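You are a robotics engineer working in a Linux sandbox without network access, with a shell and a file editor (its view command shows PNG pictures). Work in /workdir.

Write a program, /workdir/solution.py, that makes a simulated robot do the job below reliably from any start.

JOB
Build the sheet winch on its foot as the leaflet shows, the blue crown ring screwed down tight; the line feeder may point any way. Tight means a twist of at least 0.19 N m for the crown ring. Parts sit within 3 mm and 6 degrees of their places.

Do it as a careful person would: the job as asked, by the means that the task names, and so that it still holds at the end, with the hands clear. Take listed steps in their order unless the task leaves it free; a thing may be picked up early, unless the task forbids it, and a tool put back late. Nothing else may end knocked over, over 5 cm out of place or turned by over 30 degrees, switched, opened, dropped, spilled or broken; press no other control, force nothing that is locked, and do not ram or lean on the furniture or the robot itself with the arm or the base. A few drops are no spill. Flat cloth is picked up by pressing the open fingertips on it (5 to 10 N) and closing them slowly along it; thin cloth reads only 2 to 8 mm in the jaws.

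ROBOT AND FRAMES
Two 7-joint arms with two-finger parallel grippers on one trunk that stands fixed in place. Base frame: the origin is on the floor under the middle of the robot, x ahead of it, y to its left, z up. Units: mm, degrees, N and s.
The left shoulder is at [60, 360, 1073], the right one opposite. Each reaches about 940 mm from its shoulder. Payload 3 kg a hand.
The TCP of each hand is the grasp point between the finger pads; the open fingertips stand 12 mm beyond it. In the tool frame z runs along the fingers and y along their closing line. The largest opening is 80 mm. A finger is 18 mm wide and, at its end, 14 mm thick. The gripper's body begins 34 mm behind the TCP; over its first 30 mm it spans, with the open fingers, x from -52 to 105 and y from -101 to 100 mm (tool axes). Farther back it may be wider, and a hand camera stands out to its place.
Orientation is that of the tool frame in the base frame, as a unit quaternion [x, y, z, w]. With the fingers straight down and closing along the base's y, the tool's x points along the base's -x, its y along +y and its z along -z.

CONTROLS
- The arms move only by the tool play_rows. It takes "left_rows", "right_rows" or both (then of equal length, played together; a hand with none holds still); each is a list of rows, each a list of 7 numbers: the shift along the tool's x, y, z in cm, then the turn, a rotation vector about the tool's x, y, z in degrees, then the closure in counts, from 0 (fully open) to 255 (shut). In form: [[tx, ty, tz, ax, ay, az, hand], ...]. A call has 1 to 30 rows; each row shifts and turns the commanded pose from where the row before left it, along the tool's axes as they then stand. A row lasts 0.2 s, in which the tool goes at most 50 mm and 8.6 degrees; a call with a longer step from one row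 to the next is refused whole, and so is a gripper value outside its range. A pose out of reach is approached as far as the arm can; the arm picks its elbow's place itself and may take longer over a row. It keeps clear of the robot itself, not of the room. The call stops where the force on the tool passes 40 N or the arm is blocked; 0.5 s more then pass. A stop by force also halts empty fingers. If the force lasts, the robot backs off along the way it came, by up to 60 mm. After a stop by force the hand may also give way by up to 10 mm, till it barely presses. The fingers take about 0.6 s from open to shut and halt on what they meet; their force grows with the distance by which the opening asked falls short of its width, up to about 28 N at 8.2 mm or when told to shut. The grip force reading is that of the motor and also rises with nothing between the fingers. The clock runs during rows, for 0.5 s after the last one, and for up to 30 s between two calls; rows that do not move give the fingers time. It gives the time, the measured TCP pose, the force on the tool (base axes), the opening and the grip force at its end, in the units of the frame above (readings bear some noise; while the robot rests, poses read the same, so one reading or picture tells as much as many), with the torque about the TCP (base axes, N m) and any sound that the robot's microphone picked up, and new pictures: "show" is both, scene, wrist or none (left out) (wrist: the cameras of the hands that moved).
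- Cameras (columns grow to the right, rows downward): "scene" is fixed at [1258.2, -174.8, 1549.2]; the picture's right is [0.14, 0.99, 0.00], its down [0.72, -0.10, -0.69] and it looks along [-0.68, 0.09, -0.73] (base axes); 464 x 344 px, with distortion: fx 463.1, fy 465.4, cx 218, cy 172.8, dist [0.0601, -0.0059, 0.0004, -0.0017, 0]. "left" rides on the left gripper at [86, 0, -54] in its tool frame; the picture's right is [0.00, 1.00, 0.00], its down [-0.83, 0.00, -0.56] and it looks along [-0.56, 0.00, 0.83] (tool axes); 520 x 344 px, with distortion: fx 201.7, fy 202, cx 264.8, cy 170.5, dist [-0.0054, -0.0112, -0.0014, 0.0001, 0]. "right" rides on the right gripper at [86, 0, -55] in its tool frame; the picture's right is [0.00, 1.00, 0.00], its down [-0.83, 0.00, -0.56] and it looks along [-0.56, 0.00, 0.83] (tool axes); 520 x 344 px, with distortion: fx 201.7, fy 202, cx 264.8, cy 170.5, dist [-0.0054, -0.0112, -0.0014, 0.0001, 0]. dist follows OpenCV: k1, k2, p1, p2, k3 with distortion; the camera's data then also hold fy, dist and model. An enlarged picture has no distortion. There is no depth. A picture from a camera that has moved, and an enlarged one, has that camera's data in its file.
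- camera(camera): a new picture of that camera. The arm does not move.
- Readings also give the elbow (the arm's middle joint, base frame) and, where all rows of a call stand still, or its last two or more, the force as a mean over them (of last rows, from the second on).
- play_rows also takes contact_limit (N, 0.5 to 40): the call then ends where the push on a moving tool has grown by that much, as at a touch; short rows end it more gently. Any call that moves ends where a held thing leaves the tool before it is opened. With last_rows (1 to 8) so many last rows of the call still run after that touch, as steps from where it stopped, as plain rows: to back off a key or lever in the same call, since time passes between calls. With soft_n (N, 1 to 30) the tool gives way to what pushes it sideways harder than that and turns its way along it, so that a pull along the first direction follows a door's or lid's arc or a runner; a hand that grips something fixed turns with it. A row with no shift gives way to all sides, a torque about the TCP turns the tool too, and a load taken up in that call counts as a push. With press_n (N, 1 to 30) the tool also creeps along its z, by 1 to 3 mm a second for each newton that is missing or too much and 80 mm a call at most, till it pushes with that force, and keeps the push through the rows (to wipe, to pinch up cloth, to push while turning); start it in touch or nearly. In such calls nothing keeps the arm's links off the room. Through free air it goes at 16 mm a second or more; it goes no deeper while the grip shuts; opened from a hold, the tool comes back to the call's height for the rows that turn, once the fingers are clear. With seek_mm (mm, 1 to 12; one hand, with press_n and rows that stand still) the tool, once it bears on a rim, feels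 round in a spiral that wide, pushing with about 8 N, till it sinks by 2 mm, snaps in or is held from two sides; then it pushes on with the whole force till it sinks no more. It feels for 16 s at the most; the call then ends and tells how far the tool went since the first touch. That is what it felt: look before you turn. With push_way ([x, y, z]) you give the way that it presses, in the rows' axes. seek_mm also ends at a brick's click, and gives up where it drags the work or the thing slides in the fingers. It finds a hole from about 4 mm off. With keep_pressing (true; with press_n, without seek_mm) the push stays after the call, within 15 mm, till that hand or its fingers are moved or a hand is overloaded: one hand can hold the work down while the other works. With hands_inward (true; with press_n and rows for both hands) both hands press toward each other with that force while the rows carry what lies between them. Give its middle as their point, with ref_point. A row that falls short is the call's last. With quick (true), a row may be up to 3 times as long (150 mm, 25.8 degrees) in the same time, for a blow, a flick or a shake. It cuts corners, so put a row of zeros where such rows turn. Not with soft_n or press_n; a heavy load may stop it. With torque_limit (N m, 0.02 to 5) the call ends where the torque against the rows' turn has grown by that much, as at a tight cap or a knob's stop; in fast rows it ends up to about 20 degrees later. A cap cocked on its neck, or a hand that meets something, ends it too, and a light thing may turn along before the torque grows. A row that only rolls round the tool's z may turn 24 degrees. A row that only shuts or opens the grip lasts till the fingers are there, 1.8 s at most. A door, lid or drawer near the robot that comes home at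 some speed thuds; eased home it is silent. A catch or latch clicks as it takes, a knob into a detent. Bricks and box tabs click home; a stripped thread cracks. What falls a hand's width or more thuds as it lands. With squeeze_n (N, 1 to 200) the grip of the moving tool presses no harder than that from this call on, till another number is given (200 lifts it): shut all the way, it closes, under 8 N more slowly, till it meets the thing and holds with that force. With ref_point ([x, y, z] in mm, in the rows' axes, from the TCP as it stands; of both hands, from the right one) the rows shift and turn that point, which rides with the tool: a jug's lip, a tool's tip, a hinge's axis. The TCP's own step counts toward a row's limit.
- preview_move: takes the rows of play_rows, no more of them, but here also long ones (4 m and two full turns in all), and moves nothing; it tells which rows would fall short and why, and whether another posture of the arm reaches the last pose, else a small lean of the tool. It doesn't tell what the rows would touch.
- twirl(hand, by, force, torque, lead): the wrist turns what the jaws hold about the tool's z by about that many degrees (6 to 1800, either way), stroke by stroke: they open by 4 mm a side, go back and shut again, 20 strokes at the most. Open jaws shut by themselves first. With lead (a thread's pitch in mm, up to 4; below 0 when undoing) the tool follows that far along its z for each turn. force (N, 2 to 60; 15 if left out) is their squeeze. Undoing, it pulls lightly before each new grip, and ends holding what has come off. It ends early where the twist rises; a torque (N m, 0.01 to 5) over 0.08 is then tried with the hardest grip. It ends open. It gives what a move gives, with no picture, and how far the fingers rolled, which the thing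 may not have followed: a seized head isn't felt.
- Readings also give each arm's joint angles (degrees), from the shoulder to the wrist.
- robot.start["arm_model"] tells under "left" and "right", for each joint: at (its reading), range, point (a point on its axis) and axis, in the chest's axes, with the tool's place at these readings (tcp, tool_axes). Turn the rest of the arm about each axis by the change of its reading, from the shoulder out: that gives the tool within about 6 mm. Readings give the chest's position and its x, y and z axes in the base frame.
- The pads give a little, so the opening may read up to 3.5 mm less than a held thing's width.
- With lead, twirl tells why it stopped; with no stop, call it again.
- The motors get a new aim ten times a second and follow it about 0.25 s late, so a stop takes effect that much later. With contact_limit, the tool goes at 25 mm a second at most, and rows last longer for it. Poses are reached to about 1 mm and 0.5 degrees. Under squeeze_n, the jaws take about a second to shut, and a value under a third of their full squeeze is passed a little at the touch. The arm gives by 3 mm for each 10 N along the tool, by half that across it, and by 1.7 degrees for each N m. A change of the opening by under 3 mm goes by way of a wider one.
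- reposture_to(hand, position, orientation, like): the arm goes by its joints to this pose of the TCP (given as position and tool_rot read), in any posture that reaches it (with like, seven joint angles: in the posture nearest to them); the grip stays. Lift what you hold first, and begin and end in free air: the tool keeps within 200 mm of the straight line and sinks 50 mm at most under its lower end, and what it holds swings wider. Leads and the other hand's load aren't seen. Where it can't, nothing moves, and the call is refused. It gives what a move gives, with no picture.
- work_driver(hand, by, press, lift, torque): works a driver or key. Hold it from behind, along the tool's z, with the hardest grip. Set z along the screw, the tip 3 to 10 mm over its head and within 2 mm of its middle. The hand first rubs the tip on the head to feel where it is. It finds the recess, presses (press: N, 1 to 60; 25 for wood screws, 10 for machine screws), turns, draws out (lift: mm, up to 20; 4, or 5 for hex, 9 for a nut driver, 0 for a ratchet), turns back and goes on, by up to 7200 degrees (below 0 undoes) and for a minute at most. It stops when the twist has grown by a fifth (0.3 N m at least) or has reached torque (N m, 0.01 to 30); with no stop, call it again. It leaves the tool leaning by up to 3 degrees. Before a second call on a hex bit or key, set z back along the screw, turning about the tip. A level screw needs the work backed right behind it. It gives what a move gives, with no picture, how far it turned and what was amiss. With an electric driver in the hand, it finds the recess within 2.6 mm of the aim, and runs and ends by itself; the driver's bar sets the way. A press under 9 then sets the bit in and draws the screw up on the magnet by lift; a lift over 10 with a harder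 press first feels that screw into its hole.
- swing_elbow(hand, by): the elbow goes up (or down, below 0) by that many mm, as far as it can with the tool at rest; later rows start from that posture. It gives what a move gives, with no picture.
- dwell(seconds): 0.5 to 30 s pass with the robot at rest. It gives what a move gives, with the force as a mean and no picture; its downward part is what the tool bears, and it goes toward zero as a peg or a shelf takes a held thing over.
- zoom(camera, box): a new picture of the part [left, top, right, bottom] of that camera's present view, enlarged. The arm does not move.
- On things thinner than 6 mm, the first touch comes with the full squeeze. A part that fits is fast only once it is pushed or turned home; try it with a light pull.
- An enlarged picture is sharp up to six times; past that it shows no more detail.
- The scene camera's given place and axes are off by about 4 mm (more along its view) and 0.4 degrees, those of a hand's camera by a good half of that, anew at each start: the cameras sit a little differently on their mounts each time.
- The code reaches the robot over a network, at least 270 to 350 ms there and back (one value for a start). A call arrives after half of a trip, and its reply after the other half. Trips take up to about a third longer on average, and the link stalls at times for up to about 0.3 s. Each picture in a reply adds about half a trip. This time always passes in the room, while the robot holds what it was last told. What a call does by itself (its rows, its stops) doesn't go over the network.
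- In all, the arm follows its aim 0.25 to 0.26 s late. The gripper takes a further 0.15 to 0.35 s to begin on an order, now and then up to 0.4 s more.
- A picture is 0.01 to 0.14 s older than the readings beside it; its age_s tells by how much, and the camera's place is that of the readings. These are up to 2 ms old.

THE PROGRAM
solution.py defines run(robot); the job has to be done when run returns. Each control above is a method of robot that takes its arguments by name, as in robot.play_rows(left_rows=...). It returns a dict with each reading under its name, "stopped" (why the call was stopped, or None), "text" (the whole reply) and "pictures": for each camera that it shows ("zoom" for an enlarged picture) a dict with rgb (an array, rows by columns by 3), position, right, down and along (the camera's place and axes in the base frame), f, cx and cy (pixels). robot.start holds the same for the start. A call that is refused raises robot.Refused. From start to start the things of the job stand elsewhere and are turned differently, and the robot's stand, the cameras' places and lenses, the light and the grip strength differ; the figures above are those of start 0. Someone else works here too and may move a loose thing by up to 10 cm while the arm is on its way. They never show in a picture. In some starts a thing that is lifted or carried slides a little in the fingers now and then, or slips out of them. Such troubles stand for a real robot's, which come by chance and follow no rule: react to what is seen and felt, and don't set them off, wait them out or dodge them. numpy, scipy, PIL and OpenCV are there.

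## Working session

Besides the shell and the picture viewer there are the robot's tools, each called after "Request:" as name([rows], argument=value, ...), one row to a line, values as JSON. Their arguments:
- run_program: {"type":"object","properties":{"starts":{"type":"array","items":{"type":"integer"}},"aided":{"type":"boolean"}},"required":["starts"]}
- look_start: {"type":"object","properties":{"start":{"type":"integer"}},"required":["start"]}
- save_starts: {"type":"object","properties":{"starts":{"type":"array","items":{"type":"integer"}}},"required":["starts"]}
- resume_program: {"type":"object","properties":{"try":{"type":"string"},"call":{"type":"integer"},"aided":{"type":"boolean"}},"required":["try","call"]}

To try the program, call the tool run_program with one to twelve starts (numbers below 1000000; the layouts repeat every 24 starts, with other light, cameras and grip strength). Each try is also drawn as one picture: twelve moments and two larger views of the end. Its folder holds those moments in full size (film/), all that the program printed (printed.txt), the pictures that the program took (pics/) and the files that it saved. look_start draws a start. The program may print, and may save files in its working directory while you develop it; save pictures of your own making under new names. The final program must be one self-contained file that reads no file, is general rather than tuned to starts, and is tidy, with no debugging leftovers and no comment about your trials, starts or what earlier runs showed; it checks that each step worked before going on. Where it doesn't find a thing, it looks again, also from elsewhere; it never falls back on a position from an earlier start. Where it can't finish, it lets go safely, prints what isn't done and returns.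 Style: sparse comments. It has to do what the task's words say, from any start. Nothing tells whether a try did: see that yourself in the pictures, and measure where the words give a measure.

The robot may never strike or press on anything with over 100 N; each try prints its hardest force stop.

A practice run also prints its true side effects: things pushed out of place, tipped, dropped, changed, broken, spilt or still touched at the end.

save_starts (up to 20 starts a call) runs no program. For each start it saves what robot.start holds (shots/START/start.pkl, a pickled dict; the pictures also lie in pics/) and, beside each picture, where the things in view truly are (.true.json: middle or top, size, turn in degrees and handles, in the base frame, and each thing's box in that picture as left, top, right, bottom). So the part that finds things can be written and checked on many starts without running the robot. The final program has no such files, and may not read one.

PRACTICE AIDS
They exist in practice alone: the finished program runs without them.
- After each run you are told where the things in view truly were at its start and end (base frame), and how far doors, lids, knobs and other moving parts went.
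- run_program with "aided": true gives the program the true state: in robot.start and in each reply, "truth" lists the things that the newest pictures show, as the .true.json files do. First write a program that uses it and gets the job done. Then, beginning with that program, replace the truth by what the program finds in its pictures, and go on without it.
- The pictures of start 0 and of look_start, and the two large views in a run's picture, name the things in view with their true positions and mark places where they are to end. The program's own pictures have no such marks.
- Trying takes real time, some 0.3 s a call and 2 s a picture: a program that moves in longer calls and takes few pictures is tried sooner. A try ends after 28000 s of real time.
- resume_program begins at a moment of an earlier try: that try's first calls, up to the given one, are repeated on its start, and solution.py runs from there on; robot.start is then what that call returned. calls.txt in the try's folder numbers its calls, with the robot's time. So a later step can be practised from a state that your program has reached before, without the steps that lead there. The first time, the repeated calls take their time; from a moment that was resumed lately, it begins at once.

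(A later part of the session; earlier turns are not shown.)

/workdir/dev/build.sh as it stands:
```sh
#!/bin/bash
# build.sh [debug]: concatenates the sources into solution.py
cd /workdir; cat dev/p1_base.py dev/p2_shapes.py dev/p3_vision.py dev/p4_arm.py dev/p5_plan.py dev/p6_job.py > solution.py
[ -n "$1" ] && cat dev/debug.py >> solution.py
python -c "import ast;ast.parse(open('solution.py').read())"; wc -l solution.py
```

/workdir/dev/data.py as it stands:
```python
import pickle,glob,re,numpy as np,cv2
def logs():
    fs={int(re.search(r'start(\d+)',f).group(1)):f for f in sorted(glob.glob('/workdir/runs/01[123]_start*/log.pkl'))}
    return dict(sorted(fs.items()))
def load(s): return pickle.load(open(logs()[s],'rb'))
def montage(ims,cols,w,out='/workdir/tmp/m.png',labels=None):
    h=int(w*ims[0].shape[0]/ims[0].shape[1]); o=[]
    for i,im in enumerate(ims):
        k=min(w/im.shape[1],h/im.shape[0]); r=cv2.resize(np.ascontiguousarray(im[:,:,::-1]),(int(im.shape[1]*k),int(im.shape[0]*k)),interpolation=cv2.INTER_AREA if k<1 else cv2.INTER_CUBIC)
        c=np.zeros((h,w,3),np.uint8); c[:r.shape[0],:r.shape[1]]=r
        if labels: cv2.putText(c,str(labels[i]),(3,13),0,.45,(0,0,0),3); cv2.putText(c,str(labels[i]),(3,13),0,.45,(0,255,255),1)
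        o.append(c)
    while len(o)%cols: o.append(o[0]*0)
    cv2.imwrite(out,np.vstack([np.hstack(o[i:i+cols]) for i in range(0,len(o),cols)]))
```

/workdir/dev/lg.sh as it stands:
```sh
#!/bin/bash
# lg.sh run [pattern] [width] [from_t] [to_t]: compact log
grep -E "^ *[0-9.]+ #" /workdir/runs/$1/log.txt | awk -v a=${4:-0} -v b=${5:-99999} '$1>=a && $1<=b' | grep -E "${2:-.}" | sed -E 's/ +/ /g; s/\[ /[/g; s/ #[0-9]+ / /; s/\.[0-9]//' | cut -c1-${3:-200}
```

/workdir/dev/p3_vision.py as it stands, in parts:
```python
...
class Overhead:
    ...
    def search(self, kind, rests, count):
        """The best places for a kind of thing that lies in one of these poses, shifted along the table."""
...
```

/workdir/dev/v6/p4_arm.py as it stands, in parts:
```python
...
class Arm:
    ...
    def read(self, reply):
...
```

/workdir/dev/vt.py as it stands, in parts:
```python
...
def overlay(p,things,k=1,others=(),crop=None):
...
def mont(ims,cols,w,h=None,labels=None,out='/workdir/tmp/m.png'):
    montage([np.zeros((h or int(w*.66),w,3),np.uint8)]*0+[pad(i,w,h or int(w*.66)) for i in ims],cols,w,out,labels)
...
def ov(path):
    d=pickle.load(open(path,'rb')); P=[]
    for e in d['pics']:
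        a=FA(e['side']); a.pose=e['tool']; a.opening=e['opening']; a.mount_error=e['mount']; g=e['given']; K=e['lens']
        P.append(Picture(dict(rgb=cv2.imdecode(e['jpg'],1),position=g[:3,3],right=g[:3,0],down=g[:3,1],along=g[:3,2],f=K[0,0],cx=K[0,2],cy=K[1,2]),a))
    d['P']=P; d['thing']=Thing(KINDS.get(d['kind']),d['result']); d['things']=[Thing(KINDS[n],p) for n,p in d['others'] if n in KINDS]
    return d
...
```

```bash
cd /workdir; grep -h "end; real" runs/024_*/log.txt runs/023_*/log.txt | sed 's/  */ /g' | tr '\n' ';'; bash dev/build.sh debug; (nohup bash -c 'while true; do echo "$(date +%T) $(free -m | awk "/Mem/{print \$3,\$7}") $(ps -eo rss,cmd | grep -c "[p]ython")"; sleep 30; done' > tmp/mem.log 2>&1 &)
```

```text
2745.7 #1121 end; real 4891 s, cpu 1725 s;2196.4 #1018 end; real 3510 s, cpu 526 s; 474.2 #289 end; real 659 s, cpu 47 s; 875.4 #458 end; real 1427 s, cpu 44 s; 907.8 #538 end; real 1421 s, cpu 58 s;1906.0 #1020 end; real 2864 s, cpu 256 s; 839.9 #422 end; real 1231 s, cpu 30 s; 892.3 #452 end; real 1336 s, cpu 40 s;1294.6 #686 end; real 2124 s, cpu 363 s; 916.3 #480 end; real 1399 s, cpu 50 s; 876.9 #450 end; real 1274 s, cpu 27 s;1640.1 #790 end; real 2451 s, cpu 236 s; 834.7 #394 end; real 1728 s, cpu 325 s; 563.2 #272 end; real 1343 s, cpu 217 s; 539.7 #237 end; real 1059 s, cpu 156 s; 691.3 #316 end; real 1398 s, cpu 185 s; 692.9 #340 end; real 1407 s, cpu 177 s; 807.4 #353 end; real 1791 s, cpu 379 s;2745.4 #996 end; real 4815 s, cpu 1414 s; 420.1 #198 end; real 904 s, cpu 109 s; 818.1 #305 end; real 1698 s, cpu 310 s; 419.6 #199 end; real 873 s, cpu 112 s;1045.1 #442 end; real 2156 s, cpu 496 s; 663.9 #320 end; real 1415 s, cpu 214 s;1974 solution.py
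```

Request:
run_program(starts=[39,53,42,50,55,58,48,49,59], aided=true)

```text
start 39: the program ran to its end; ended at 1111 s after 548 calls; force stops 0; side effects: none; picture: runs/026_start39/film.png
truly, at the start (base frame, mm): gear pin middle [751.0, -142.0, 738.0], turned 22.0 degrees; winch gear middle [567.0, 163.0, 732.0], turned -127.0 degrees; roller cage middle [714.0, 131.0, 736.0], turned 117.0 degrees; gear pin middle [829.0, -143.0, 738.0], turned 98.0 degrees; winch gear middle [616.0, 259.0, 732.0], turned -60.0 degrees; roller cage middle [690.0, 275.0, 736.0], turned -42.0 degrees; thrust ring middle [787.0, 182.0, 729.0], turned 75.0 degrees; bearing spacer middle [880.0, 157.0, 730.0], turned 82.0 degrees; winch drum middle [842.0, -236.0, 765.0], turned -82.0 degrees; tailing jaw middle [673.0, -256.0, 739.0], turned 3.0 degrees; line feeder middle [833.0, 52.0, 736.0], turned 50.0 degrees; drive shaft middle [593.0, -3.0, 799.0], turned -90.0 degrees; crown ring middle [581.0, -244.0, 734.0], turned -64.0 degrees; housing nut middle [590.0, -490.0, 739.0], turned -90.0 degrees; winch parts block middle [593.0, 7.0, 748.0], turned -90.0 degrees; pump housing middle [702.0, -385.0, 753.0], turned -90.0 degrees
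truly, at the end (base frame, mm): gear pin middle [751.0, -48.0, 751.0], turned -32.0 degrees; winch gear middle [751.0, -48.0, 754.0], turned 125.0 degrees; roller cage middle [750.0, -11.0, 817.0], turned 73.0 degrees; gear pin middle [750.0, 27.0, 750.0], turned 101.0 degrees; winch gear middle [750.0, 26.0, 754.0], turned -29.0 degrees; roller cage middle [750.0, -11.0, 785.0], turned -18.0 degrees; thrust ring middle [750.0, -10.0, 770.0], turned 99.0 degrees; bearing spacer middle [750.0, -10.0, 801.0], turned 81.0 degrees; winch drum middle [751.0, -11.0, 789.0], turned -88.0 degrees; tailing jaw middle [750.0, -10.0, 842.0], turned 9.0 degrees; line feeder middle [737.0, -9.0, 849.0], turned 175.0 degrees; drive shaft middle [750.0, -9.0, 817.0], turned -156.0 degrees; crown ring middle [750.0, -10.0, 875.0], turned -67.0 degrees
MB 296 built 13 tight True t 1111.0 ['0:the fingers missed the line feeder', '2:l; the commanded pose is now the measured one']

start 53: the program ran to its end; ended at 1151 s after 614 calls; force stops 0; side effects: none; picture: runs/026_start53/film.png
truly, at the start (base frame, mm): gear pin middle [554.0, 244.0, 738.0], turned 143.0 degrees; winch gear middle [852.0, 222.0, 732.0], turned 97.0 degrees; roller cage middle [747.0, 208.0, 736.0], turned 126.0 degrees; gear pin middle [792.0, 139.0, 738.0], turned 135.0 degrees; winch gear middle [560.0, 164.0, 732.0], turned -118.0 degrees; roller cage middle [604.0, 290.0, 736.0], turned 12.0 degrees; thrust ring middle [662.0, 148.0, 729.0], turned -102.0 degrees; bearing spacer middle [856.0, 300.0, 730.0], turned -155.0 degrees; winch drum middle [822.0, -187.0, 765.0], turned -113.0 degrees; tailing jaw middle [668.0, -206.0, 739.0], turned -86.0 degrees; line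 feeder middle [620.0, -8.0, 740.0], turned 104.0 degrees; drive shaft middle [572.0, -67.0, 799.0], turned -92.0 degrees; crown ring middle [530.0, -249.0, 734.0], turned -81.0 degrees; winch parts block middle [573.0, -57.0, 748.0], turned -92.0 degrees; pump housing middle [702.0, -385.0, 753.0], turned -90.0 degrees
truly, at the end (base frame, mm): winch gear middle [749.0, 27.0, 754.0], turned -58.0 degrees; roller cage middle [750.0, -10.0, 785.0], turned 150.0 degrees; winch gear middle [749.0, -48.0, 754.0], turned -166.0 degrees; roller cage middle [750.0, -10.0, 817.0], turned -26.0 degrees; thrust ring middle [750.0, -10.0, 770.0], turned -78.0 degrees; bearing spacer middle [750.0, -10.0, 801.0], turned -150.0 degrees; winch drum middle [751.0, -9.0, 789.0], turned -113.0 degrees; tailing jaw middle [750.0, -10.0, 842.0], turned -81.0 degrees; line feeder middle [880.0, 49.0, 730.0], turned 71.0 degrees; drive shaft middle [572.0, -67.0, 799.0], turned -92.0 degrees; crown ring middle [530.0, -249.0, 734.0], turned -81.0 degrees; leaflet middle [1066.0, 45.0, 858.0], turned -90.0 degrees; winch parts block middle [573.0, -57.0, 748.0], turned -92.0 degrees
MB 308 built 10 tight False t 1151.2 ['10:l; the commanded pose is now the measured one', '10:no grip suits the line feeder', '10:no grip suits the line feeder', '10:no grip suits the line feeder', '10:no grip suits the line feeder', '10:no grip suits the line feeder']

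start 42: the program ran to its end; ended at 1751 s after 756 calls; force stops 1, the hardest at 40 N; side effects: none; picture: runs/026_start42/film.png
truly, at the start (base frame, mm): gear pin middle [659.0, 3.0, 738.0], turned 16.0 degrees; winch gear middle [766.0, 174.0, 732.0], turned 61.0 degrees; roller cage middle [678.0, 143.0, 736.0], turned 170.0 degrees; gear pin middle [610.0, -226.0, 738.0], turned -44.0 degrees; winch gear middle [566.0, 265.0, 732.0], turned -155.0 degrees; roller cage middle [677.0, 219.0, 736.0], turned -7.0 degrees; thrust ring middle [904.0, 229.0, 729.0], turned -8.0 degrees; bearing spacer middle [900.0, 303.0, 730.0], turned 74.0 degrees; winch drum middle [828.0, -221.0, 765.0], turned -26.0 degrees; tailing jaw middle [596.0, -146.0, 739.0], turned -108.0 degrees; line feeder middle [811.0, 82.0, 736.0], turned -68.0 degrees; drive shaft middle [576.0, 25.0, 799.0], turned -101.0 degrees; crown ring middle [691.0, -272.0, 734.0], turned -50.0 degrees; winch parts block middle [578.0, 35.0, 748.0], turned -101.0 degrees; housing nut middle [590.0, -490.0, 739.0], turned -90.0 degrees
truly, at the end (base frame, mm): gear pin middle [750.0, 27.0, 750.0], turned 24.0 degrees; winch gear middle [750.0, 27.0, 754.0], turned 155.0 degrees; roller cage middle [751.0, -10.0, 785.0], turned 75.0 degrees; gear pin middle [750.0, -47.0, 750.0], turned 10.0 degrees; winch gear middle [751.0, -48.0, 754.0], turned 19.0 degrees; roller cage middle [751.0, -10.0, 817.0], turned -96.0 degrees; thrust ring middle [750.0, -10.0, 770.0], turned -32.0 degrees; bearing spacer middle [750.0, -10.0, 801.0], turned -147.0 degrees; winch drum middle [751.0, -10.0, 789.0], turned -41.0 degrees; tailing jaw middle [750.0, -10.0, 842.0], turned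 -113.0 degrees; line feeder middle [755.0, -22.0, 849.0], turned -66.0 degrees; drive shaft middle [750.0, -10.0, 817.0], turned -168.0 degrees; crown ring middle [750.0, -10.0, 875.0], turned -49.0 degrees
MB 476 built 13 tight True t 1750.9 ['0:the gear pin slipped out', '6:l; the commanded pose is now the measured one', '8:l; the commanded pose is now the measured one', '8:l; the commanded pose is now the measured one', '10:l; the commanded pose is now the measured one']

start 50: the program ran to its end; ended at 557 s after 295 calls; force stops 0; side effects: none; picture: runs/026_start50/film.png
truly, at the start (base frame, mm): gear pin middle [729.0, -43.0, 738.0], turned -132.0 degrees; winch gear middle [448.0, 65.0, 732.0], turned 173.0 degrees; roller cage middle [365.0, -24.0, 736.0], turned -167.0 degrees; gear pin middle [595.0, -69.0, 738.0], turned 73.0 degrees; winch gear middle [404.0, 235.0, 732.0], turned 92.0 degrees; roller cage middle [444.0, -23.0, 736.0], turned -59.0 degrees; thrust ring middle [488.0, 183.0, 729.0], turned -139.0 degrees; bearing spacer middle [322.0, 229.0, 730.0], turned 58.0 degrees; winch drum middle [797.0, 138.0, 765.0], turned -55.0 degrees; tailing jaw middle [828.0, -31.0, 739.0], turned -29.0 degrees; line feeder middle [339.0, -107.0, 730.0], turned -79.0 degrees; drive shaft middle [620.0, -110.0, 799.0], turned 0.0 degrees; crown ring middle [847.0, -132.0, 734.0], turned 79.0 degrees; leaflet middle [658.0, 374.0, 858.0], turned -1.0 degrees; winch parts block middle [610.0, -110.0, 748.0], turned 0.0 degrees
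truly, at the end (base frame, mm): gear pin middle [729.0, -43.0, 738.0], turned -132.0 degrees; winch gear middle [448.0, 65.0, 732.0], turned 173.0 degrees; roller cage middle [365.0, -24.0, 736.0], turned -167.0 degrees; gear pin middle [599.0, -51.0, 730.0], turned -14.0 degrees; winch gear middle [404.0, 235.0, 732.0], turned 92.0 degrees; roller cage middle [444.0, -23.0, 736.0], turned -59.0 degrees; thrust ring middle [488.0, 183.0, 729.0], turned -139.0 degrees; bearing spacer middle [322.0, 229.0, 730.0], turned 58.0 degrees; winch drum middle [610.0, 50.0, 787.0], turned -20.0 degrees; tailing jaw middle [610.0, 50.0, 841.0], turned 159.0 degrees; line feeder middle [611.0, 37.0, 848.0], turned -84.0 degrees; drive shaft middle [610.0, 51.0, 817.0], turned -104.0 degrees; crown ring middle [847.0, -132.0, 734.0], turned 79.0 degrees; winch parts block middle [610.0, -110.0, 748.0], turned 0.0 degrees; leaflet middle [658.0, 374.0, 858.0], turned -1.0 degrees; pump housing middle [985.0, 2.0, 753.0], turned 0.0 degrees
MB 527 built 4 tight False t 556.4 ['1:the right arm fell short', '3:injected drop']

start 55: the program ran to its end; ended at 2155 s after 873 calls; force stops 0; side effects: wn shaft on the floor; picture: runs/026_start55/film.png
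truly, at the start (base frame, mm): gear pin middle [426.0, 282.0, 738.0], turned 66.0 degrees; winch gear middle [315.0, 187.0, 732.0], turned -40.0 degrees; roller cage middle [313.0, 8.0, 736.0], turned -74.0 degrees; gear pin middle [588.0, -70.0, 738.0], turned -50.0 degrees; winch gear middle [482.0, 93.0, 732.0], turned -135.0 degrees; roller cage middle [481.0, 309.0, 736.0], turned -148.0 degrees; thrust ring middle [422.0, 177.0, 729.0], turned 15.0 degrees; bearing spacer middle [494.0, 196.0, 730.0], turned 156.0 degrees; winch drum middle [822.0, 197.0, 765.0], turned 84.0 degrees; tailing jaw middle [839.0, 55.0, 739.0], turned -8.0 degrees; line feeder middle [379.0, 77.0, 730.0], turned -65.0 degrees; drive shaft middle [596.0, -11.0, 799.0], turned 4.0 degrees; crown ring middle [820.0, -46.0, 734.0], turned -110.0 degrees; leaflet middle [564.0, 456.0, 858.0], turned 0.0 degrees; winch parts block middle [586.0, -12.0, 748.0], turned 4.0 degrees
truly, at the end (base frame, mm): gear pin middle [426.0, 282.0, 738.0], turned 66.0 degrees; winch gear middle [315.0, 187.0, 732.0], turned -40.0 degrees; roller cage middle [313.0, 8.0, 736.0], turned -74.0 degrees; gear pin middle [588.0, -70.0, 738.0], turned -50.0 degrees; winch gear middle [482.0, 93.0, 732.0], turned -135.0 degrees; roller cage middle [481.0, 309.0, 736.0], turned -148.0 degrees; thrust ring middle [422.0, 177.0, 729.0], turned 15.0 degrees; bearing spacer middle [494.0, 196.0, 730.0], turned 156.0 degrees; winch drum middle [612.0, 151.0, 787.0], turned 24.0 degrees; tailing jaw middle [610.0, 150.0, 841.0], turned -109.0 degrees; line feeder middle [379.0, 77.0, 730.0], turned -65.0 degrees; drive shaft middle [721.0, -413.0, 9.0], turned 156.0 degrees; crown ring middle [820.0, -46.0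, 734.0], turned -110.0 degrees; winch parts block middle [586.0, -11.0, 748.0], turned 4.0 degrees; pump housing middle [985.0, 102.0, 753.0], turned 0.0 degrees
MB 542 built 2 tight False t 2154.2 ['0:injected drop', '1:the left arm fell short', '2:injected drop', '2:the drive shaft is not in sight', '2:the drive shaft is not in sight', '2:the drive shaft is not in sight', '2:the drive shaft is not in sight']

start 58: the program ran to its end; ended at 610 s after 301 calls; force stops 0; side effects: none; picture: runs/026_start58/film.png
truly, at the start (base frame, mm): gear pin middle [577.0, -159.0, 738.0], turned -140.0 degrees; winch gear middle [583.0, 164.0, 732.0], turned 86.0 degrees; roller cage middle [775.0, 166.0, 736.0], turned -52.0 degrees; gear pin middle [590.0, 300.0, 738.0], turned 105.0 degrees; winch gear middle [652.0, 247.0, 732.0], turned 41.0 degrees; roller cage middle [779.0, 264.0, 736.0], turned 80.0 degrees; thrust ring middle [873.0, 177.0, 729.0], turned 2.0 degrees; bearing spacer middle [886.0, 103.0, 730.0], turned -55.0 degrees; winch drum middle [822.0, -210.0, 765.0], turned 17.0 degrees; tailing jaw middle [650.0, -177.0, 739.0], turned -93.0 degrees; line feeder middle [572.0, -310.0, 730.0], turned 63.0 degrees; drive shaft middle [600.0, -14.0, 799.0], turned -95.0 degrees; crown ring middle [549.0, -246.0, 734.0], turned 103.0 degrees; housing nut middle [590.0, -490.0, 739.0], turned -90.0 degrees; pump housing middle [702.0, -385.0, 753.0], turned -90.0 degrees; winch parts block middle [601.0, -4.0, 748.0], turned -95.0 degrees
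truly, at the end (base frame, mm): gear pin middle [577.0, -159.0, 738.0], turned -140.0 degrees; winch gear middle [583.0, 164.0, 732.0], turned 86.0 degrees; roller cage middle [775.0, 166.0, 736.0], turned -52.0 degrees; gear pin middle [590.0, 300.0, 738.0], turned 105.0 degrees; winch gear middle [652.0, 247.0, 732.0], turned 41.0 degrees; roller cage middle [779.0, 264.0, 736.0], turned 80.0 degrees; thrust ring middle [873.0, 177.0, 729.0], turned 2.0 degrees; bearing spacer middle [886.0, 103.0, 730.0], turned -55.0 degrees; winch drum middle [749.0, -9.0, 787.0], turned -37.0 degrees; tailing jaw middle [750.0, -11.0, 841.0], turned 65.0 degrees; line feeder middle [572.0, -310.0, 730.0], turned 63.0 degrees; drive shaft middle [750.0, -10.0, 817.0], turned -104.0 degrees; crown ring middle [549.0, -246.0, 734.0], turned 103.0 degrees; winch parts block middle [601.0, -5.0, 748.0], turned -95.0 degrees; leaflet middle [1072.0, 29.0, 858.0], turned -87.0 degrees; pump housing middle [702.0, -385.0, 753.0], turned -90.0 degrees
MB 539 built 3 tight False t 609.6 ['1:injected drop', '2:injected drop']

start 48: the program ran to its end; ended at 531 s after 271 calls; force stops 0; side effects: none; picture: runs/026_start48/film.png
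truly, at the start (base frame, mm): gear pin middle [819.0, -147.0, 738.0], turned 82.0 degrees; winch gear middle [428.0, -4.0, 732.0], turned -59.0 degrees; roller cage middle [288.0, 198.0, 736.0], turned 133.0 degrees; gear pin middle [400.0, 102.0, 738.0], turned 89.0 degrees; winch gear middle [322.0, 95.0, 732.0], turned -146.0 degrees; roller cage middle [320.0, -34.0, 736.0], turned -68.0 degrees; thrust ring middle [471.0, 174.0, 729.0], turned -103.0 degrees; bearing spacer middle [406.0, -77.0, 730.0], turned -17.0 degrees; winch drum middle [819.0, 157.0, 765.0], turned -10.0 degrees; tailing jaw middle [816.0, -36.0, 739.0], turned 164.0 degrees; line feeder middle [614.0, -164.0, 730.0], turned -171.0 degrees; drive shaft middle [620.0, -110.0, 799.0], turned 0.0 degrees; crown ring middle [771.0, -125.0, 734.0], turned -3.0 degrees; winch parts block middle [610.0, -110.0, 748.0], turned 0.0 degrees; leaflet middle [528.0, 355.0, 858.0], turned 3.0 degrees
truly, at the end (base frame, mm): gear pin middle [819.0, -147.0, 738.0], turned 82.0 degrees; winch gear middle [428.0, -4.0, 732.0], turned -59.0 degrees; roller cage middle [288.0, 198.0, 736.0], turned 133.0 degrees; gear pin middle [400.0, 102.0, 738.0], turned 89.0 degrees; winch gear middle [322.0, 95.0, 732.0], turned -146.0 degrees; roller cage middle [320.0, -34.0, 736.0], turned -68.0 degrees; thrust ring middle [471.0, 174.0, 729.0], turned -103.0 degrees; bearing spacer middle [406.0, -77.0, 730.0], turned -17.0 degrees; winch drum middle [819.0, 157.0, 765.0], turned -10.0 degrees; tailing jaw middle [816.0, -36.0, 739.0], turned 164.0 degrees; line feeder middle [614.0, -164.0, 730.0], turned -171.0 degrees; drive shaft middle [611.0, 50.0, 817.0], turned 84.0 degrees; crown ring middle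 [771.0, -125.0, 734.0], turned -3.0 degrees; winch parts block middle [610.0, -110.0, 748.0], turned 0.0 degrees; leaflet middle [528.0, 355.0, 858.0], turned 3.0 degrees
MB 537 built 1 tight False t 530.6 ['0:injected drop', '0:no grip suits the drive shaft', '0:met something on their way to the drive shaft']

start 49: the program ran to its end; ended at 534 s after 261 calls; force stops 0; side effects: none; picture: runs/026_start49/film.png
truly, at the start (base frame, mm): gear pin middle [477.0, 104.0, 738.0], turned 142.0 degrees; winch gear middle [382.0, -172.0, 732.0], turned -87.0 degrees; roller cage middle [544.0, 197.0, 736.0], turned -57.0 degrees; gear pin middle [775.0, 7.0, 738.0], turned 57.0 degrees; winch gear middle [326.0, 87.0, 732.0], turned -115.0 degrees; roller cage middle [417.0, -22.0, 736.0], turned 158.0 degrees; thrust ring middle [339.0, -30.0, 729.0], turned -115.0 degrees; bearing spacer middle [415.0, 80.0, 730.0], turned -138.0 degrees; winch drum middle [813.0, 149.0, 765.0], turned -97.0 degrees; tailing jaw middle [838.0, -3.0, 739.0], turned 5.0 degrees; line feeder middle [469.0, -54.0, 730.0], turned -146.0 degrees; drive shaft middle [578.0, -123.0, 799.0], turned -4.0 degrees; crown ring middle [750.0, -91.0, 734.0], turned 94.0 degrees; leaflet middle [629.0, 354.0, 858.0], turned -4.0 degrees; winch parts block middle [568.0, -122.0, 748.0], turned -4.0 degrees
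truly, at the end (base frame, mm): gear pin middle [477.0, 104.0, 738.0], turned 142.0 degrees; winch gear middle [382.0, -172.0, 732.0], turned -87.0 degrees; roller cage middle [544.0, 197.0, 736.0], turned -57.0 degrees; gear pin middle [775.0, 7.0, 738.0], turned 57.0 degrees; winch gear middle [326.0, 87.0, 732.0], turned -115.0 degrees; roller cage middle [417.0, -22.0, 736.0], turned 158.0 degrees; thrust ring middle [339.0, -30.0, 729.0], turned -115.0 degrees; bearing spacer middle [415.0, 80.0, 730.0], turned -138.0 degrees; winch drum middle [813.0, 149.0, 765.0], turned -97.0 degrees; tailing jaw middle [838.0, -3.0, 739.0], turned 5.0 degrees; line feeder middle [469.0, -54.0, 730.0], turned -146.0 degrees; drive shaft middle [638.0, -88.0, 734.0], turned 25.0 degrees; crown ring middle [750.0, -91.0, 734.0], turned 94.0 degrees; winch parts block middle [568.0, -123.0, 748.0], turned -4.0 degrees; pump housing middle [985.0, 2.0, 753.0], turned 0.0 degrees; housing nut middle [1090.0, -110.0, 739.0], turned 0.0 degrees
MB 540 built 0 tight False t 534.2 ['0:injected drop', '0:no grip suits the drive shaft', '0:no grip suits the drive shaft', '0:no grip suits the drive shaft']

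start 59: the program ran to its end; ended at 544 s after 285 calls; force stops 0; side effects: none; picture: runs/026_start59/film.png
truly, at the start (base frame, mm): gear pin middle [444.0, -140.0, 738.0], turned 152.0 degrees; winch gear middle [361.0, -175.0, 732.0], turned 135.0 degrees; roller cage middle [429.0, 284.0, 736.0], turned 115.0 degrees; gear pin middle [586.0, -63.0, 738.0], turned 101.0 degrees; winch gear middle [366.0, -103.0, 732.0], turned 0.0 degrees; roller cage middle [331.0, 56.0, 736.0], turned -83.0 degrees; thrust ring middle [417.0, 163.0, 729.0], turned -158.0 degrees; bearing spacer middle [517.0, 167.0, 730.0], turned -159.0 degrees; winch drum middle [835.0, 73.0, 765.0], turned -6.0 degrees; tailing jaw middle [435.0, 13.0, 739.0], turned -115.0 degrees; line feeder middle [473.0, 141.0, 730.0], turned -53.0 degrees; drive shaft middle [625.0, -137.0, 799.0], turned -4.0 degrees; crown ring middle [813.0, -125.0, 734.0], turned 47.0 degrees; leaflet middle [695.0, 318.0, 858.0], turned -2.0 degrees; winch parts block middle [615.0, -136.0, 748.0], turned -4.0 degrees
truly, at the end (base frame, mm): gear pin middle [444.0, -140.0, 738.0], turned 152.0 degrees; winch gear middle [361.0, -175.0, 732.0], turned 135.0 degrees; roller cage middle [429.0, 284.0, 736.0], turned 115.0 degrees; gear pin middle [586.0, -63.0, 738.0], turned 101.0 degrees; winch gear middle [366.0, -103.0, 732.0], turned 0.0 degrees; roller cage middle [331.0, 56.0, 736.0], turned -83.0 degrees; thrust ring middle [417.0, 163.0, 729.0], turned -158.0 degrees; bearing spacer middle [517.0, 167.0, 730.0], turned -159.0 degrees; winch drum middle [835.0, 73.0, 765.0], turned -6.0 degrees; tailing jaw middle [435.0, 13.0, 739.0], turned -115.0 degrees;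 line feeder middle [473.0, 141.0, 730.0], turned -53.0 degrees; drive shaft middle [610.0, 51.0, 817.0], turned 89.0 degrees; crown ring middle [451.0, -79.0, 734.0], turned -96.0 degrees; leaflet middle [695.0, 318.0, 858.0], turned -2.0 degrees; winch parts block middle [615.0, -141.0, 748.0], turned -5.0 degrees
MB 529 built 1 tight False t 543.2 ['0:injected drop']
```

```bash
cd /workdir; sort -k2 -n tmp/mem.log | tail -2; for s in 39 53; do echo "== $s"; bash dev/lg.sh 026_start$s "> (take|make_way|shove)|< (look_in|plan_as|study)|!!|hunt.*-> [a-z]|FAULT|REFUSED|rss|fingers 0" 220 | grep -E "feeder|!!|rss|plan_as|shove" | head -40; done
```

```text
15:34:48 3410 574 37
15:35:18 3425 559 37
== 39
 113 < study (line feeder@[822.4 40.6 741.2] tilt7 m0.40) cpu1
 155 rss 241
 155 > make_way line feeder@[822.4 40.6 741.2] tilt7 m0.40 {'wanted': False}
 155 < plan_aside (pick(left w36 play38 [847.7 74.7 762.2][-41. -7. -28.] c27), [716.5 223.4 732. ][-80. 0. 161.]) cpu2
 155 > take line feeder@[822.4 40.6 741.2] tilt7 m0.40, pick(left w36 play38 [847.7 74.7 762.2][-41. -7. -28.] c27) 
 180 !! take Trouble('the fingers missed the line feeder') truth: feed[837, 55, 736] t10
 205 < study (line feeder@[825.7 47. 741.7] tilt8 m0.48) cpu1
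 243 rss 264
 243 > make_way line feeder@[825.7 47. 741.7] tilt8 m0.48 {'wanted': False}
 243 < plan_aside (pick(left w11 play6 [810.1 52.7 757.3][-105. -4. -23.] c28), [660.1 169.8 732. ][140. 0. 160.]) cpu3
 243 > take line feeder@[825.7 47. 741.7] tilt8 m0.48, pick(left w11 play6 [810.1 52.7 757.3][-105. -4. -23.] c28) 
 300 < study (line feeder@[657.7 171.5 732.8] tilt19 m0.63) cpu1
 412 !! hover Trouble('the right arm stopped: stopped (right hand): the held thing left the tool; the commanded pose is now the measured one') truth: feed[645, 180, 730] t20
 487 rss 296
 830 > take line feeder@[657.7 171.5 732.8] tilt19 m0.63, pick(left w42 play10 [661. 169.6 747.8][-33. 1. 9.] c3) 
== 53
 112 < study (line feeder@[621.5 -20.7 733.5] tilt179 m0.52) cpu1
 129 rss 238
 562 > make_way line feeder@[621.5 -20.7 733.5] tilt179 m0.52 {'wanted': True}
 562 < plan_aside (pick(right w12 play10 [611.3 21.7 760.9][103. 0. 9.] c16), [661.7 -191.3 733. ][-120. 0. 0.]) cpu2
 562 > take line feeder@[621.5 -20.7 733.5] tilt179 m0.52, pick(right w12 play10 [611.3 21.7 760.9][103. 0. 9.] c16) 
 606 < study (line feeder@[663.5 -192.4 733.9] tilt178 m0.55) cpu1
 606 > make_way line feeder@[663.5 -192.4 733.9] tilt178 m0.55 {'wanted': True}
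 606 < plan_aside (pick(right w42 play10 [662.5 -195.9 742.7][71. -1. -31.] c6), [604.8 122.3 771.8][20. 0. -90.]) cpu2
 606 > take line feeder@[663.5 -192.4 733.9] tilt178 m0.55, pick(right w42 play10 [662.5 -195.9 742.7][71. -1. -31.] c6) 
 658 < study (line feeder@[605.9 123. 772.6] tilt91 m0.49) cpu1
 658 > take line feeder@[605.9 123. 772.6] tilt91 m0.49, pick(left w42 play10 [622.6 126. 776.9][-170. -1. -51.] c5) 
 681 !! hover Trouble('the left arm stopped: stopped (left hand): the held thing left the tool; the commanded pose is now the measured one') truth: feed[881, 51, 738] t35
 739 hunt ov061 line feeder [874.2 67.9 737. ] -> line feeder@[873.7 35.5 732.5] tilt20 m0.93 [874.3 49.3 740.6] cpu8 truth: feed[880, 49, 730] t20
 739 rss 294
 739 > make_way line feeder@[873.7 35.5 732.5] tilt20 m0.93 {'wanted': True}
 739 < plan_aside None cpu4
 739 > shove line feeder@[873.7 35.5 732.5] tilt20 m0.93 
 777 !! make_way Trouble('no grip suits the line feeder') truth: feed[880, 49, 730] t20
 831 hunt ov062 line feeder [874.2 67.9 737. ] -> line feeder@[873.5 35.7 732.8] tilt19 m0.94 [874.2 49.4 740.6] cpu8 truth: feed[880, 49, 730] t20
 831 rss 299
 831 > make_way line feeder@[873.5 35.7 732.8] tilt19 m0.94 {'wanted': True}
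 831 < plan_aside None cpu4
 831 > shove line feeder@[873.5 35.7 732.8] tilt19 m0.94 
 868 !! make_way Trouble('no grip suits the line feeder') truth: feed[880, 49, 730] t20
 924 hunt ov063 line feeder [874.2 67.9 737. ] -> line feeder@[873.4 35.6 732.9] tilt20 m0.92 [874.1 49.3 741. ] cpu8 truth: feed[880, 49, 730] t20
 924 rss 308
 924 > make_way line feeder@[873.4 35.6 732.9] tilt20 m0.92 {'wanted': True}
 924 < plan_aside None cpu4
 924 > shove line feeder@[873.4 35.6 732.9] tilt20 m0.92 
 962 !! make_way Trouble('no grip suits the line feeder') truth: feed[880, 49, 730] t20
1020 hunt ov064 line feeder [874.2 67.9 737. ] -> line feeder@[873.4 35.6 732.8] tilt19 m0.93 [874.1 49.4 740.5] cpu7 truth: feed[880, 49, 730] t20
1020 rss 308
1020 > make_way line feeder@[873.4 35.6 732.8] tilt19 m0.93 {'wanted': True}
1020 < plan_aside None cpu4
1020 > shove line feeder@[873.4 35.6 732.8] tilt19 m0.93 
1058 !! make_way Trouble('no grip suits the line feeder') truth: feed[880, 49, 730] t20
1114 hunt ov065 line feeder [874.2 67.9 737. ] -> line feeder@[873.3 35.5 733. ] tilt20 m0.93 [874. 49.3 741.1] cpu8 truth: feed[880, 49, 730] t20
1114 rss 308
1114 > make_way line feeder@[873.3 35.5 733. ] tilt20 m0.93 {'wanted': True}
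1114 < plan_aside None cpu4
```

```bash
cd /workdir; for s in 42; do echo "== $s"; bash dev/lg.sh 026_start$s "> (take|make_way|shove)|!!|hunt.*-> [a-z]|FAULT|REFUSED|rss" 200 ; done; grep -E "40 N|passes|passed" runs/026_start42/log.txt | cut -c1-400 | head
```

```text
== 42
 122 rss 238
 122 > make_way line feeder@[806.1 94.5 735.6] tilt32 m0.51 {'wanted': False}
 122 > take line feeder@[806.1 94.5 735.6] tilt32 m0.51, pick(left w42 play10 [802.1 100.5 750.5][80. 19. 7.] c10) 
 171 > take gear pin@[610.3 -227.2 725. ] tilt0 m0.42, pick(left w10 play10 [604. -225.2 752.7][162. 0. 25.] c3) 
 200 !! lower Trouble('the gear pin slipped out') truth: feed[601, 198, 730] t20
 243 rss 256
 243 > take gear pin@[660.2 2.1 725. ] tilt0 m0.44, pick(left w10 play10 [661.8 9.9 755.6][78. 0. 50.] c24) 
 302 > take gear@[566.3 263.5 725. ] tilt0 m0.46, pick(left w37 play10 [570.7 268.4 742.2][48. 0. 25.] c3) 
 346 > take gear@[766.4 173.9 725. ] tilt0 m0.56, pick(left w37 play10 [770.2 170.5 740.9][-42. 0. 10.] c1) 
 388 > take thrust ring@[904.1 228.1 725. ] tilt0 m0.68, pick(left w50 play10 [900.6 227.7 741.9][-174. 0. 30.] c6) 
 428 > take roller cage@[678.7 142. 725. ] tilt0 m0.47, pick(left w40 play10 [678.2 140.9 744.4][-114. 0. 10.] c1) 
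 478 > take bearing spacer@[899.9 303. 725. ] tilt0 m0.60, pick(left w37 play10 [897. 303.3 741.7][174. 0. 25.] c3) 
 497 !! hover Trouble('the left arm stopped: stopped (left hand): the held thing left the tool; the commanded pose is now the measured one') truth: feed[601, 198, 730] t20
 565 hunt ov043 bearing spacer [817.1 127. 737. ] -> bearing spacer@[806. 124.6 726. ] tilt1 m1.28 [806.1 124.7 731. ] cpu7 truth: feed[601, 198, 730] t20
 565 rss 296
 565 > take bearing spacer@[806. 124.6 726. ] tilt1 m1.28, pick(left w37 play10 [805.4 124. 741.4][-128. -0. 9.] c2) 
 610 > take roller cage@[677.6 218.1 725. ] tilt0 m0.43, pick(left w40 play10 [677. 217.1 744.4][-120. 0. 10.] c2) 
 649 > take drum@[828.5 -221.8 725. ] tilt0 m0.53, pick(right w56 play10 [827.9 -227.2 795.6][-96. -0. 50.] c10) 
 672 !! take Trouble('the right arm stopped: stopped in row 4 (right hand): the held thing left the tool; the commanded pose is now the measured one') truth: feed[601, 198, 730] t20
 990 rss 468
 990 > take drum@[828.8 -220.9 725. ] tilt0 m0.54, pick(right w56 play10 [823.5 -220.8 795.6][179. 0. 50.] c9) 
1008 !! take Trouble('the right arm stopped: stopped in row 4 (right hand): the held thing left the tool; the commanded pose is now the measured one') truth: feed[601, 198, 730] t20
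1198 hunt ov066 drum [853.1 -263. 737. ] -> drum@[830.1 -218.8 725. ] tilt0 m0.75 [830.1 -218.8 765. ] cpu35 truth: feed[601, 198, 730] t20
1198 rss 476
1198 > take drum@[830.1 -218.8 725. ] tilt0 m0.75, pick(right w56 play10 [825.3 -216.4 795.6][153. 0. 50.] c9) 
1270 > take tailing jaw@[597. -146.7 725. ] tilt0 m0.54, pick(right w44 play10 [597. -146.7 756.5][120. 0. 0.] c1) 
1306 > take line feeder@[611. 208.4 733.3] tilt20 m0.51, pick(left w42 play10 [613.9 211.3 748.2][46. -0. 10.] c3) 
1331 !! hover Trouble('the left arm stopped: stopped in row 6 (left hand): the held thing left the tool; the commanded pose is now the measured one') truth: feed[524, 126, 740] t180
1384 hunt ov076 line feeder [541.1 139. 737. ] -> line feeder@[514.5 117.3 733.9] tilt180 m0.94 [523.1 125.3 740.9] cpu9 truth: feed[524, 126, 740] t180
1384 rss 476
1384 > make_way line feeder@[514.5 117.3 733.9] tilt180 m0.94 {'wanted': True}
1384 > take line feeder@[514.5 117.3 733.9] tilt180 m0.94, pick(left w42 play10 [510.5 115.4 742.9][-154. 0. 40.] c6) 
1445 > take line feeder@[604.7 203.6 772.7] tilt91 m0.48, pick(left w42 play10 [589.7 195.7 775.8][-148. -18. 61.] c5) 
1485 > take drive shaft@[576.8 24.3 729. ] tilt0 m0.51, pick(right w21 play10 [578. 24.3 870.4][1. 0. 10.] c1) 
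1527 > take crown ring@[692.2 -273. 725. ] tilt0 m0.67, pick(right w48 play10 [692.2 -273. 741. ][-60. 0. 0.] c2) 
 641.7 #368     · play_ l {'press_n': 9, 'seek_mm': 4, 'push_way': [-0.20047959808920437, -0.009212121696765656, 0.9796545654279546]} p [748.1, -8.7, 840.1] F [0.1, 0.2, -0.1] o 38.8 STOP stopped in row 3 (left hand): the force  the left tool went since the first touch: [-0.9, 0.8, -50.2] | stops so far: 1, the hardest at 40 N | stopped in row 3 (left hand): the force on the tool passed its limit 
 672.9 #384    · play_ r {} p [826.9, -227.1, 825.4] F [-0.1, 0.3, 0.5] o 0.1 STOP stopped in row 4 (right hand): the held  stops so far: 1, the hardest at 40 N | stopped in row 4 (right hand): the held thing left the tool; the commanded pose is now the measured one
1008.4 #470    · play_ r {} p [822.7, -218.9, 825.6] F [0.1, -0.4, -0.7] o 0.0 STOP stopped in row 4 (right hand): the held  stops so far: 1, the hardest at 40 N | stopped in row 4 (right hand): the held thing left the tool; the commanded pose is now the measured one
1260.5 #545     · play_ r {'contact_limit': 8} p [746.8, -6.0, 819.6] F [-0.9, 0.4, -4.1] o 56.4 STOP stopped in row 30 (right hand): the forc stops so far: 1, the hardest at 40 N | stopped in row 30 (right hand): the force on the tool changed by as much as was asked; the commanded pose now lies on the row's line, as far along as the tool got
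1298.8 #567     · play_ r {'contact_limit': 8} p [750.8, -10.7, 861.2] F [-1.0, 1.0, 0.9] o 42.1 STOP stopped in row 12 (right hand): the forc stops so far: 1, the hardest at 40 N | stopped in row 12 (right hand): the force on the tool changed by as much as was asked; the commanded pose now lies on the row's line, as far along as the tool got
1331.2 #584     · play_ l {} p [614.2, 211.8, 925.3] F [0.3, -0.1, -0.4] o 0.0 STOP stopped in row 6 (left hand): the held t stops so far: 1, the hardest at 40 N | stopped in row 6 (left hand): the held thing left the tool; the commanded pose is now the measured one
1426.5 #639      · play_ l {'contact_limit': 3} p [609.5, 210.1, 778.9] F [0.1, -0.1, 0.2] o 39.7 STOP stopped in row 3 (left hand): the force  stops so far: 1, the hardest at 40 N | stopped in row 3 (left hand): the force on the tool changed by as much as was asked; the commanded pose now lies on the row's line, as far along as the tool got
1478.9 #665     · play_ l {'contact_limit': 8} p [746.6, -6.6, 874.3] F [0.2, 0.6, 0.7] o 39.6 STOP stopped in row 6 (left hand): the force  stops so far: 1, the hardest at 40 N | stopped in row 6 (left hand): the force on the tool changed by as much as was asked; the commanded pose now lies on the row's line, as far along as the tool got
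1554.7 #708     · play_ r {'contact_limit': 8} p [750.0, -10.2, 885.8] F [-0.8, 0.8, -1.2] o 45.6 STOP stopped in row 3 (right hand): the force stops so far: 1, the hardest at 40 N | stopped in row 3 (right hand): the force on the tool changed by as much as was asked; the commanded pose now lies on the row's line, as far along as the tool got
1640.9 #720    · twirl r {'hand': 'right', 'lead': np.float64(1.5), 'by': 1400} p [750.0, -10.2, 882.1] F [0.1, -1.0, 0.1] o 70.3  stops so far: 1, the hardest at 40 N | fingers rolled: 910.0 | strokes: 6
```

```bash
cd /workdir; grep -h "end; real" runs/026_*/log.txt | sed 's/  */ /g' | tr '\n' ';'; echo; bash dev/lg.sh 026_start53 "." 260 739 780 | grep -vE "~ ov|views|> plan|> set_a" | tail -14;  echo; bash dev/lg.sh 026_start49 "creep|shove|hunt|!!|study|plan_a|STOP" 220 160 600 | head -40; bash dev/lg.sh 026_start39 "." 200 160 181 | tail -9
```

```text
1111.0 #548 end; real 1411 s, cpu 71 s;1750.9 #756 end; real 2311 s, cpu 538 s; 530.6 #271 end; real 1008 s, cpu 239 s; 534.2 #261 end; real 939 s, cpu 236 s; 556.4 #294 end; real 877 s, cpu 113 s;1151.2 #613 end; real 1480 s, cpu 147 s;2154.2 #872 end; real 3430 s, cpu 1438 s; 609.6 #301 end; real 1036 s, cpu 180 s; 543.2 #284 end; real 828 s, cpu 97 s;
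 739 > advance 
 739 > make_way line feeder@[873.7 35.5 732.5] tilt20 m0.93 {'wanted': True}
 739 < plan_aside None cpu4
 739 < set_aside False cpu4
 739 > shove line feeder@[873.7 35.5 732.5] tilt20 m0.93 
 764 fingers 0 -> 0.0 [360.1 350.2 1289.7][-0. -0. -0.] F [0.3 0.2 -0.1]
 772 creep to [869.9 109.6 767.4] err [-0.4 -0.2 1.3] [0.2 0.1 -0. ] lag [-0.1 -0.9 -0. ] F [0.8 -0.2 0.2]
 773 creep to [869.9 109.6 763.4] err [0.7 0.5 0.2] [-0. -0.1 0.2] lag [0.7 -0.3 0.2] F [-0.7 -0.6 0.2]
 775 creep to [870.6 80.1 763.6] err [-0.6 0.1 -0.2] [0. 0.2 0.1] lag [0.1 -0.2 0. ] F [0.1 -0.5 -0.1]
 777 < shove None cpu4
 777 !! make_way Trouble('no grip suits the line feeder') truth: feed[880, 49, 730] t20
 777 > recover 
 777 > free_hand 
 779 > survey 

 226 hunt ov009 drive shaft [604. -80.7 737. ] -> drive shaft@[569.1 -76.2 731.9] tilt88 m0.71 [638.4 -89. 735.3] cpu64 truth: feed[469, -54, 730] t20 shaf[638, -88, 734] t89
 226 > plan_aside drive shaft@[569.1 -76.2 731.9] tilt88 m0.71, True 
 226 > shove drive shaft@[569.1 -76.2 731.9] tilt88 m0.71 
 266 creep to [724. -128.5 767. ] err [-0.1 -0.8 0.2] [0.1 0.1 -0.1] lag [0.4 -0.4 0.1] F [-0.8 0. -0.2]
 267 creep to [724. -128.5 763. ] err [-0.4 0.2 0.5] [-0.3 -0.1 -0.1] lag [0. -0.2 0.6] F [-1.1 -0.5 -0.6]
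 269 creep to [695.9 -116.8 763.4] err [-0.4 1. -1.2] [0. 0. 0.] lag [-0.4 0.8 -0.6] F [-0.3 0.6 0.1]
 271 < shove None cpu4
 271 !! make_way Trouble('no grip suits the drive shaft') truth: feed[469, -54, 730] t20 shaf[638, -88, 734] t89
 357 hunt ov014 drive shaft [604. -80.7 737. ] -> drive shaft@[569.1 -76.2 731.9] tilt88 m0.71 [638.4 -89.1 735.3] cpu63 truth: feed[469, -54, 730] t20 shaf[638, -88, 734] t89
 357 > plan_aside drive shaft@[569.1 -76.2 731.9] tilt88 m0.71, True 
 357 > shove drive shaft@[569.1 -76.2 731.9] tilt88 m0.71 
 396 creep to [724. -128.6 767. ] err [0.6 -0.3 1. ] [-0.2 0.1 -0.1] lag [-0.2 -0.6 0.1] F [0.1 -0.3 -0.5]
 398 creep to [724. -128.6 763. ] err [-0.2 -0. -0.9] [0.4 0.1 -0.1] lag [-0.4 -0.7 -0.8] F [0.3 0.8 -0.9]
 400 creep to [696.1 -117.1 762. ] err [0.3 0.7 0.8] [0. 0. 0.] lag [-0.1 0.1 -0. ] F [-0.8 0.4 0.5]
 402 < shove None cpu4
 402 !! make_way Trouble('no grip suits the drive shaft') truth: feed[469, -54, 730] t20 shaf[638, -88, 734] t89
 489 hunt ov019 drive shaft [604. -80.7 737. ] -> drive shaft@[568.8 -76.1 731.9] tilt88 m0.71 [638.1 -89. 735.3] cpu67 truth: feed[469, -54, 730] t20 shaf[638, -88, 734] t89
 489 > plan_aside drive shaft@[568.8 -76.1 731.9] tilt88 m0.71, True 
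 489 > shove drive shaft@[568.8 -76.1 731.9] tilt88 m0.71 
 529 creep to [723.7 -128.5 767. ] err [-0. 0. -1.2] [0.4 0.1 0. ] lag [0.3 0.6 -0.5] F [0. 0. 0.1]
 530 creep to [723.7 -128.5 763. ] err [0.2 -0.6 -0. ] [-0.2 0. 0.1] lag [0.4 -0. -0.5] F [0.1 0.7 0.3]
 532 creep to [696.2 -117.6 762.9] err [-0.3 0.3 -0.4] [0. -0.1 -0.1] lag [0.2 0.3 -0.9] F [-0.2 0.1 0.8]
 534 < shove None cpu5
 534 !! make_way Trouble('no grip suits the drive shaft') truth: feed[469, -54, 730] t20 shaf[638, -88, 734] t89
 170 ~ ov013 line feeder@[823.9 41.2 741.7] tilt9 m0.54 moved [1.5 0.6 0.5]
 172 creep to [844.9 75.4 777.7] err [1.2 -0.1 1.2] [-0.3 -0.3 0.2] lag [0.2 0.1 0.4] F [1.3 0.2 0.2]
 174 creep to [845.7 76.2 768.7] err [-1. -0.1 -0.7] [0.3 -0.2 0.2] lag [-0.7 0.1 -0.3] F [-0.1 -0.2 0.9]
 175 creep to [846.1 76.7 763.8] err [0.8 0.4 0.9] [-0.3 0.3 -0.5] lag [0.1 0.4 0.5] F [0.4 0. 0.5]
 177 fingers 0 -> 6.9 [846.3 76.1 765.2][-38. -9. -31.] F [-0.1 0.2 1.4]
 180 fingers 74.3 -> 74.5 [846.1 76.9 764.7][-38. -9. -31.] F [0.2 0. 1. ]
 180 !! take Trouble('the fingers missed the line feeder') truth: feed[837, 55, 736] t10
 180 > recover 
 180 > free_hand 
```

```bash
cd /workdir; cat > tmp/a.py <<'EOF'
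exec(open('/workdir/dev/vt.py').read())
import glob
ims=[];lab=[]
def first_hunt(r):
    import re
    return [int(m.group(1)) for l in open('/workdir/runs/%s/log.txt'%r) for m in [re.search(r'hunt ov(\d+).*-> [a-z]',l)] if m]
for r in ('026_start53','026_start49'):
    n=first_hunt(r)[0]
    d=ov('/workdir/runs/%s/ov%03d.pkl'%(r,n)); print(r,n,d['result'].round(2))
    for p in d['P']: ims.append(overlay(p,[d['thing']],1)); lab.append(r)
mont(ims,3,600,400,lab)
EOF
python tmp/a.py
```

```text
026_start53 61 [[  0.31  -0.94  -0.12 873.72]
 [  0.89   0.34  -0.31  35.52]
 [  0.34  -0.01   0.94 732.48]
 [  0.     0.     0.     1.  ]]
026_start49 9 [[  0.03   0.16   0.99 569.07]
 [ -0.     0.99  -0.16 -76.15]
 [ -1.     0.     0.03 731.88]
 [  0.     0.     0.     1.  ]]
```

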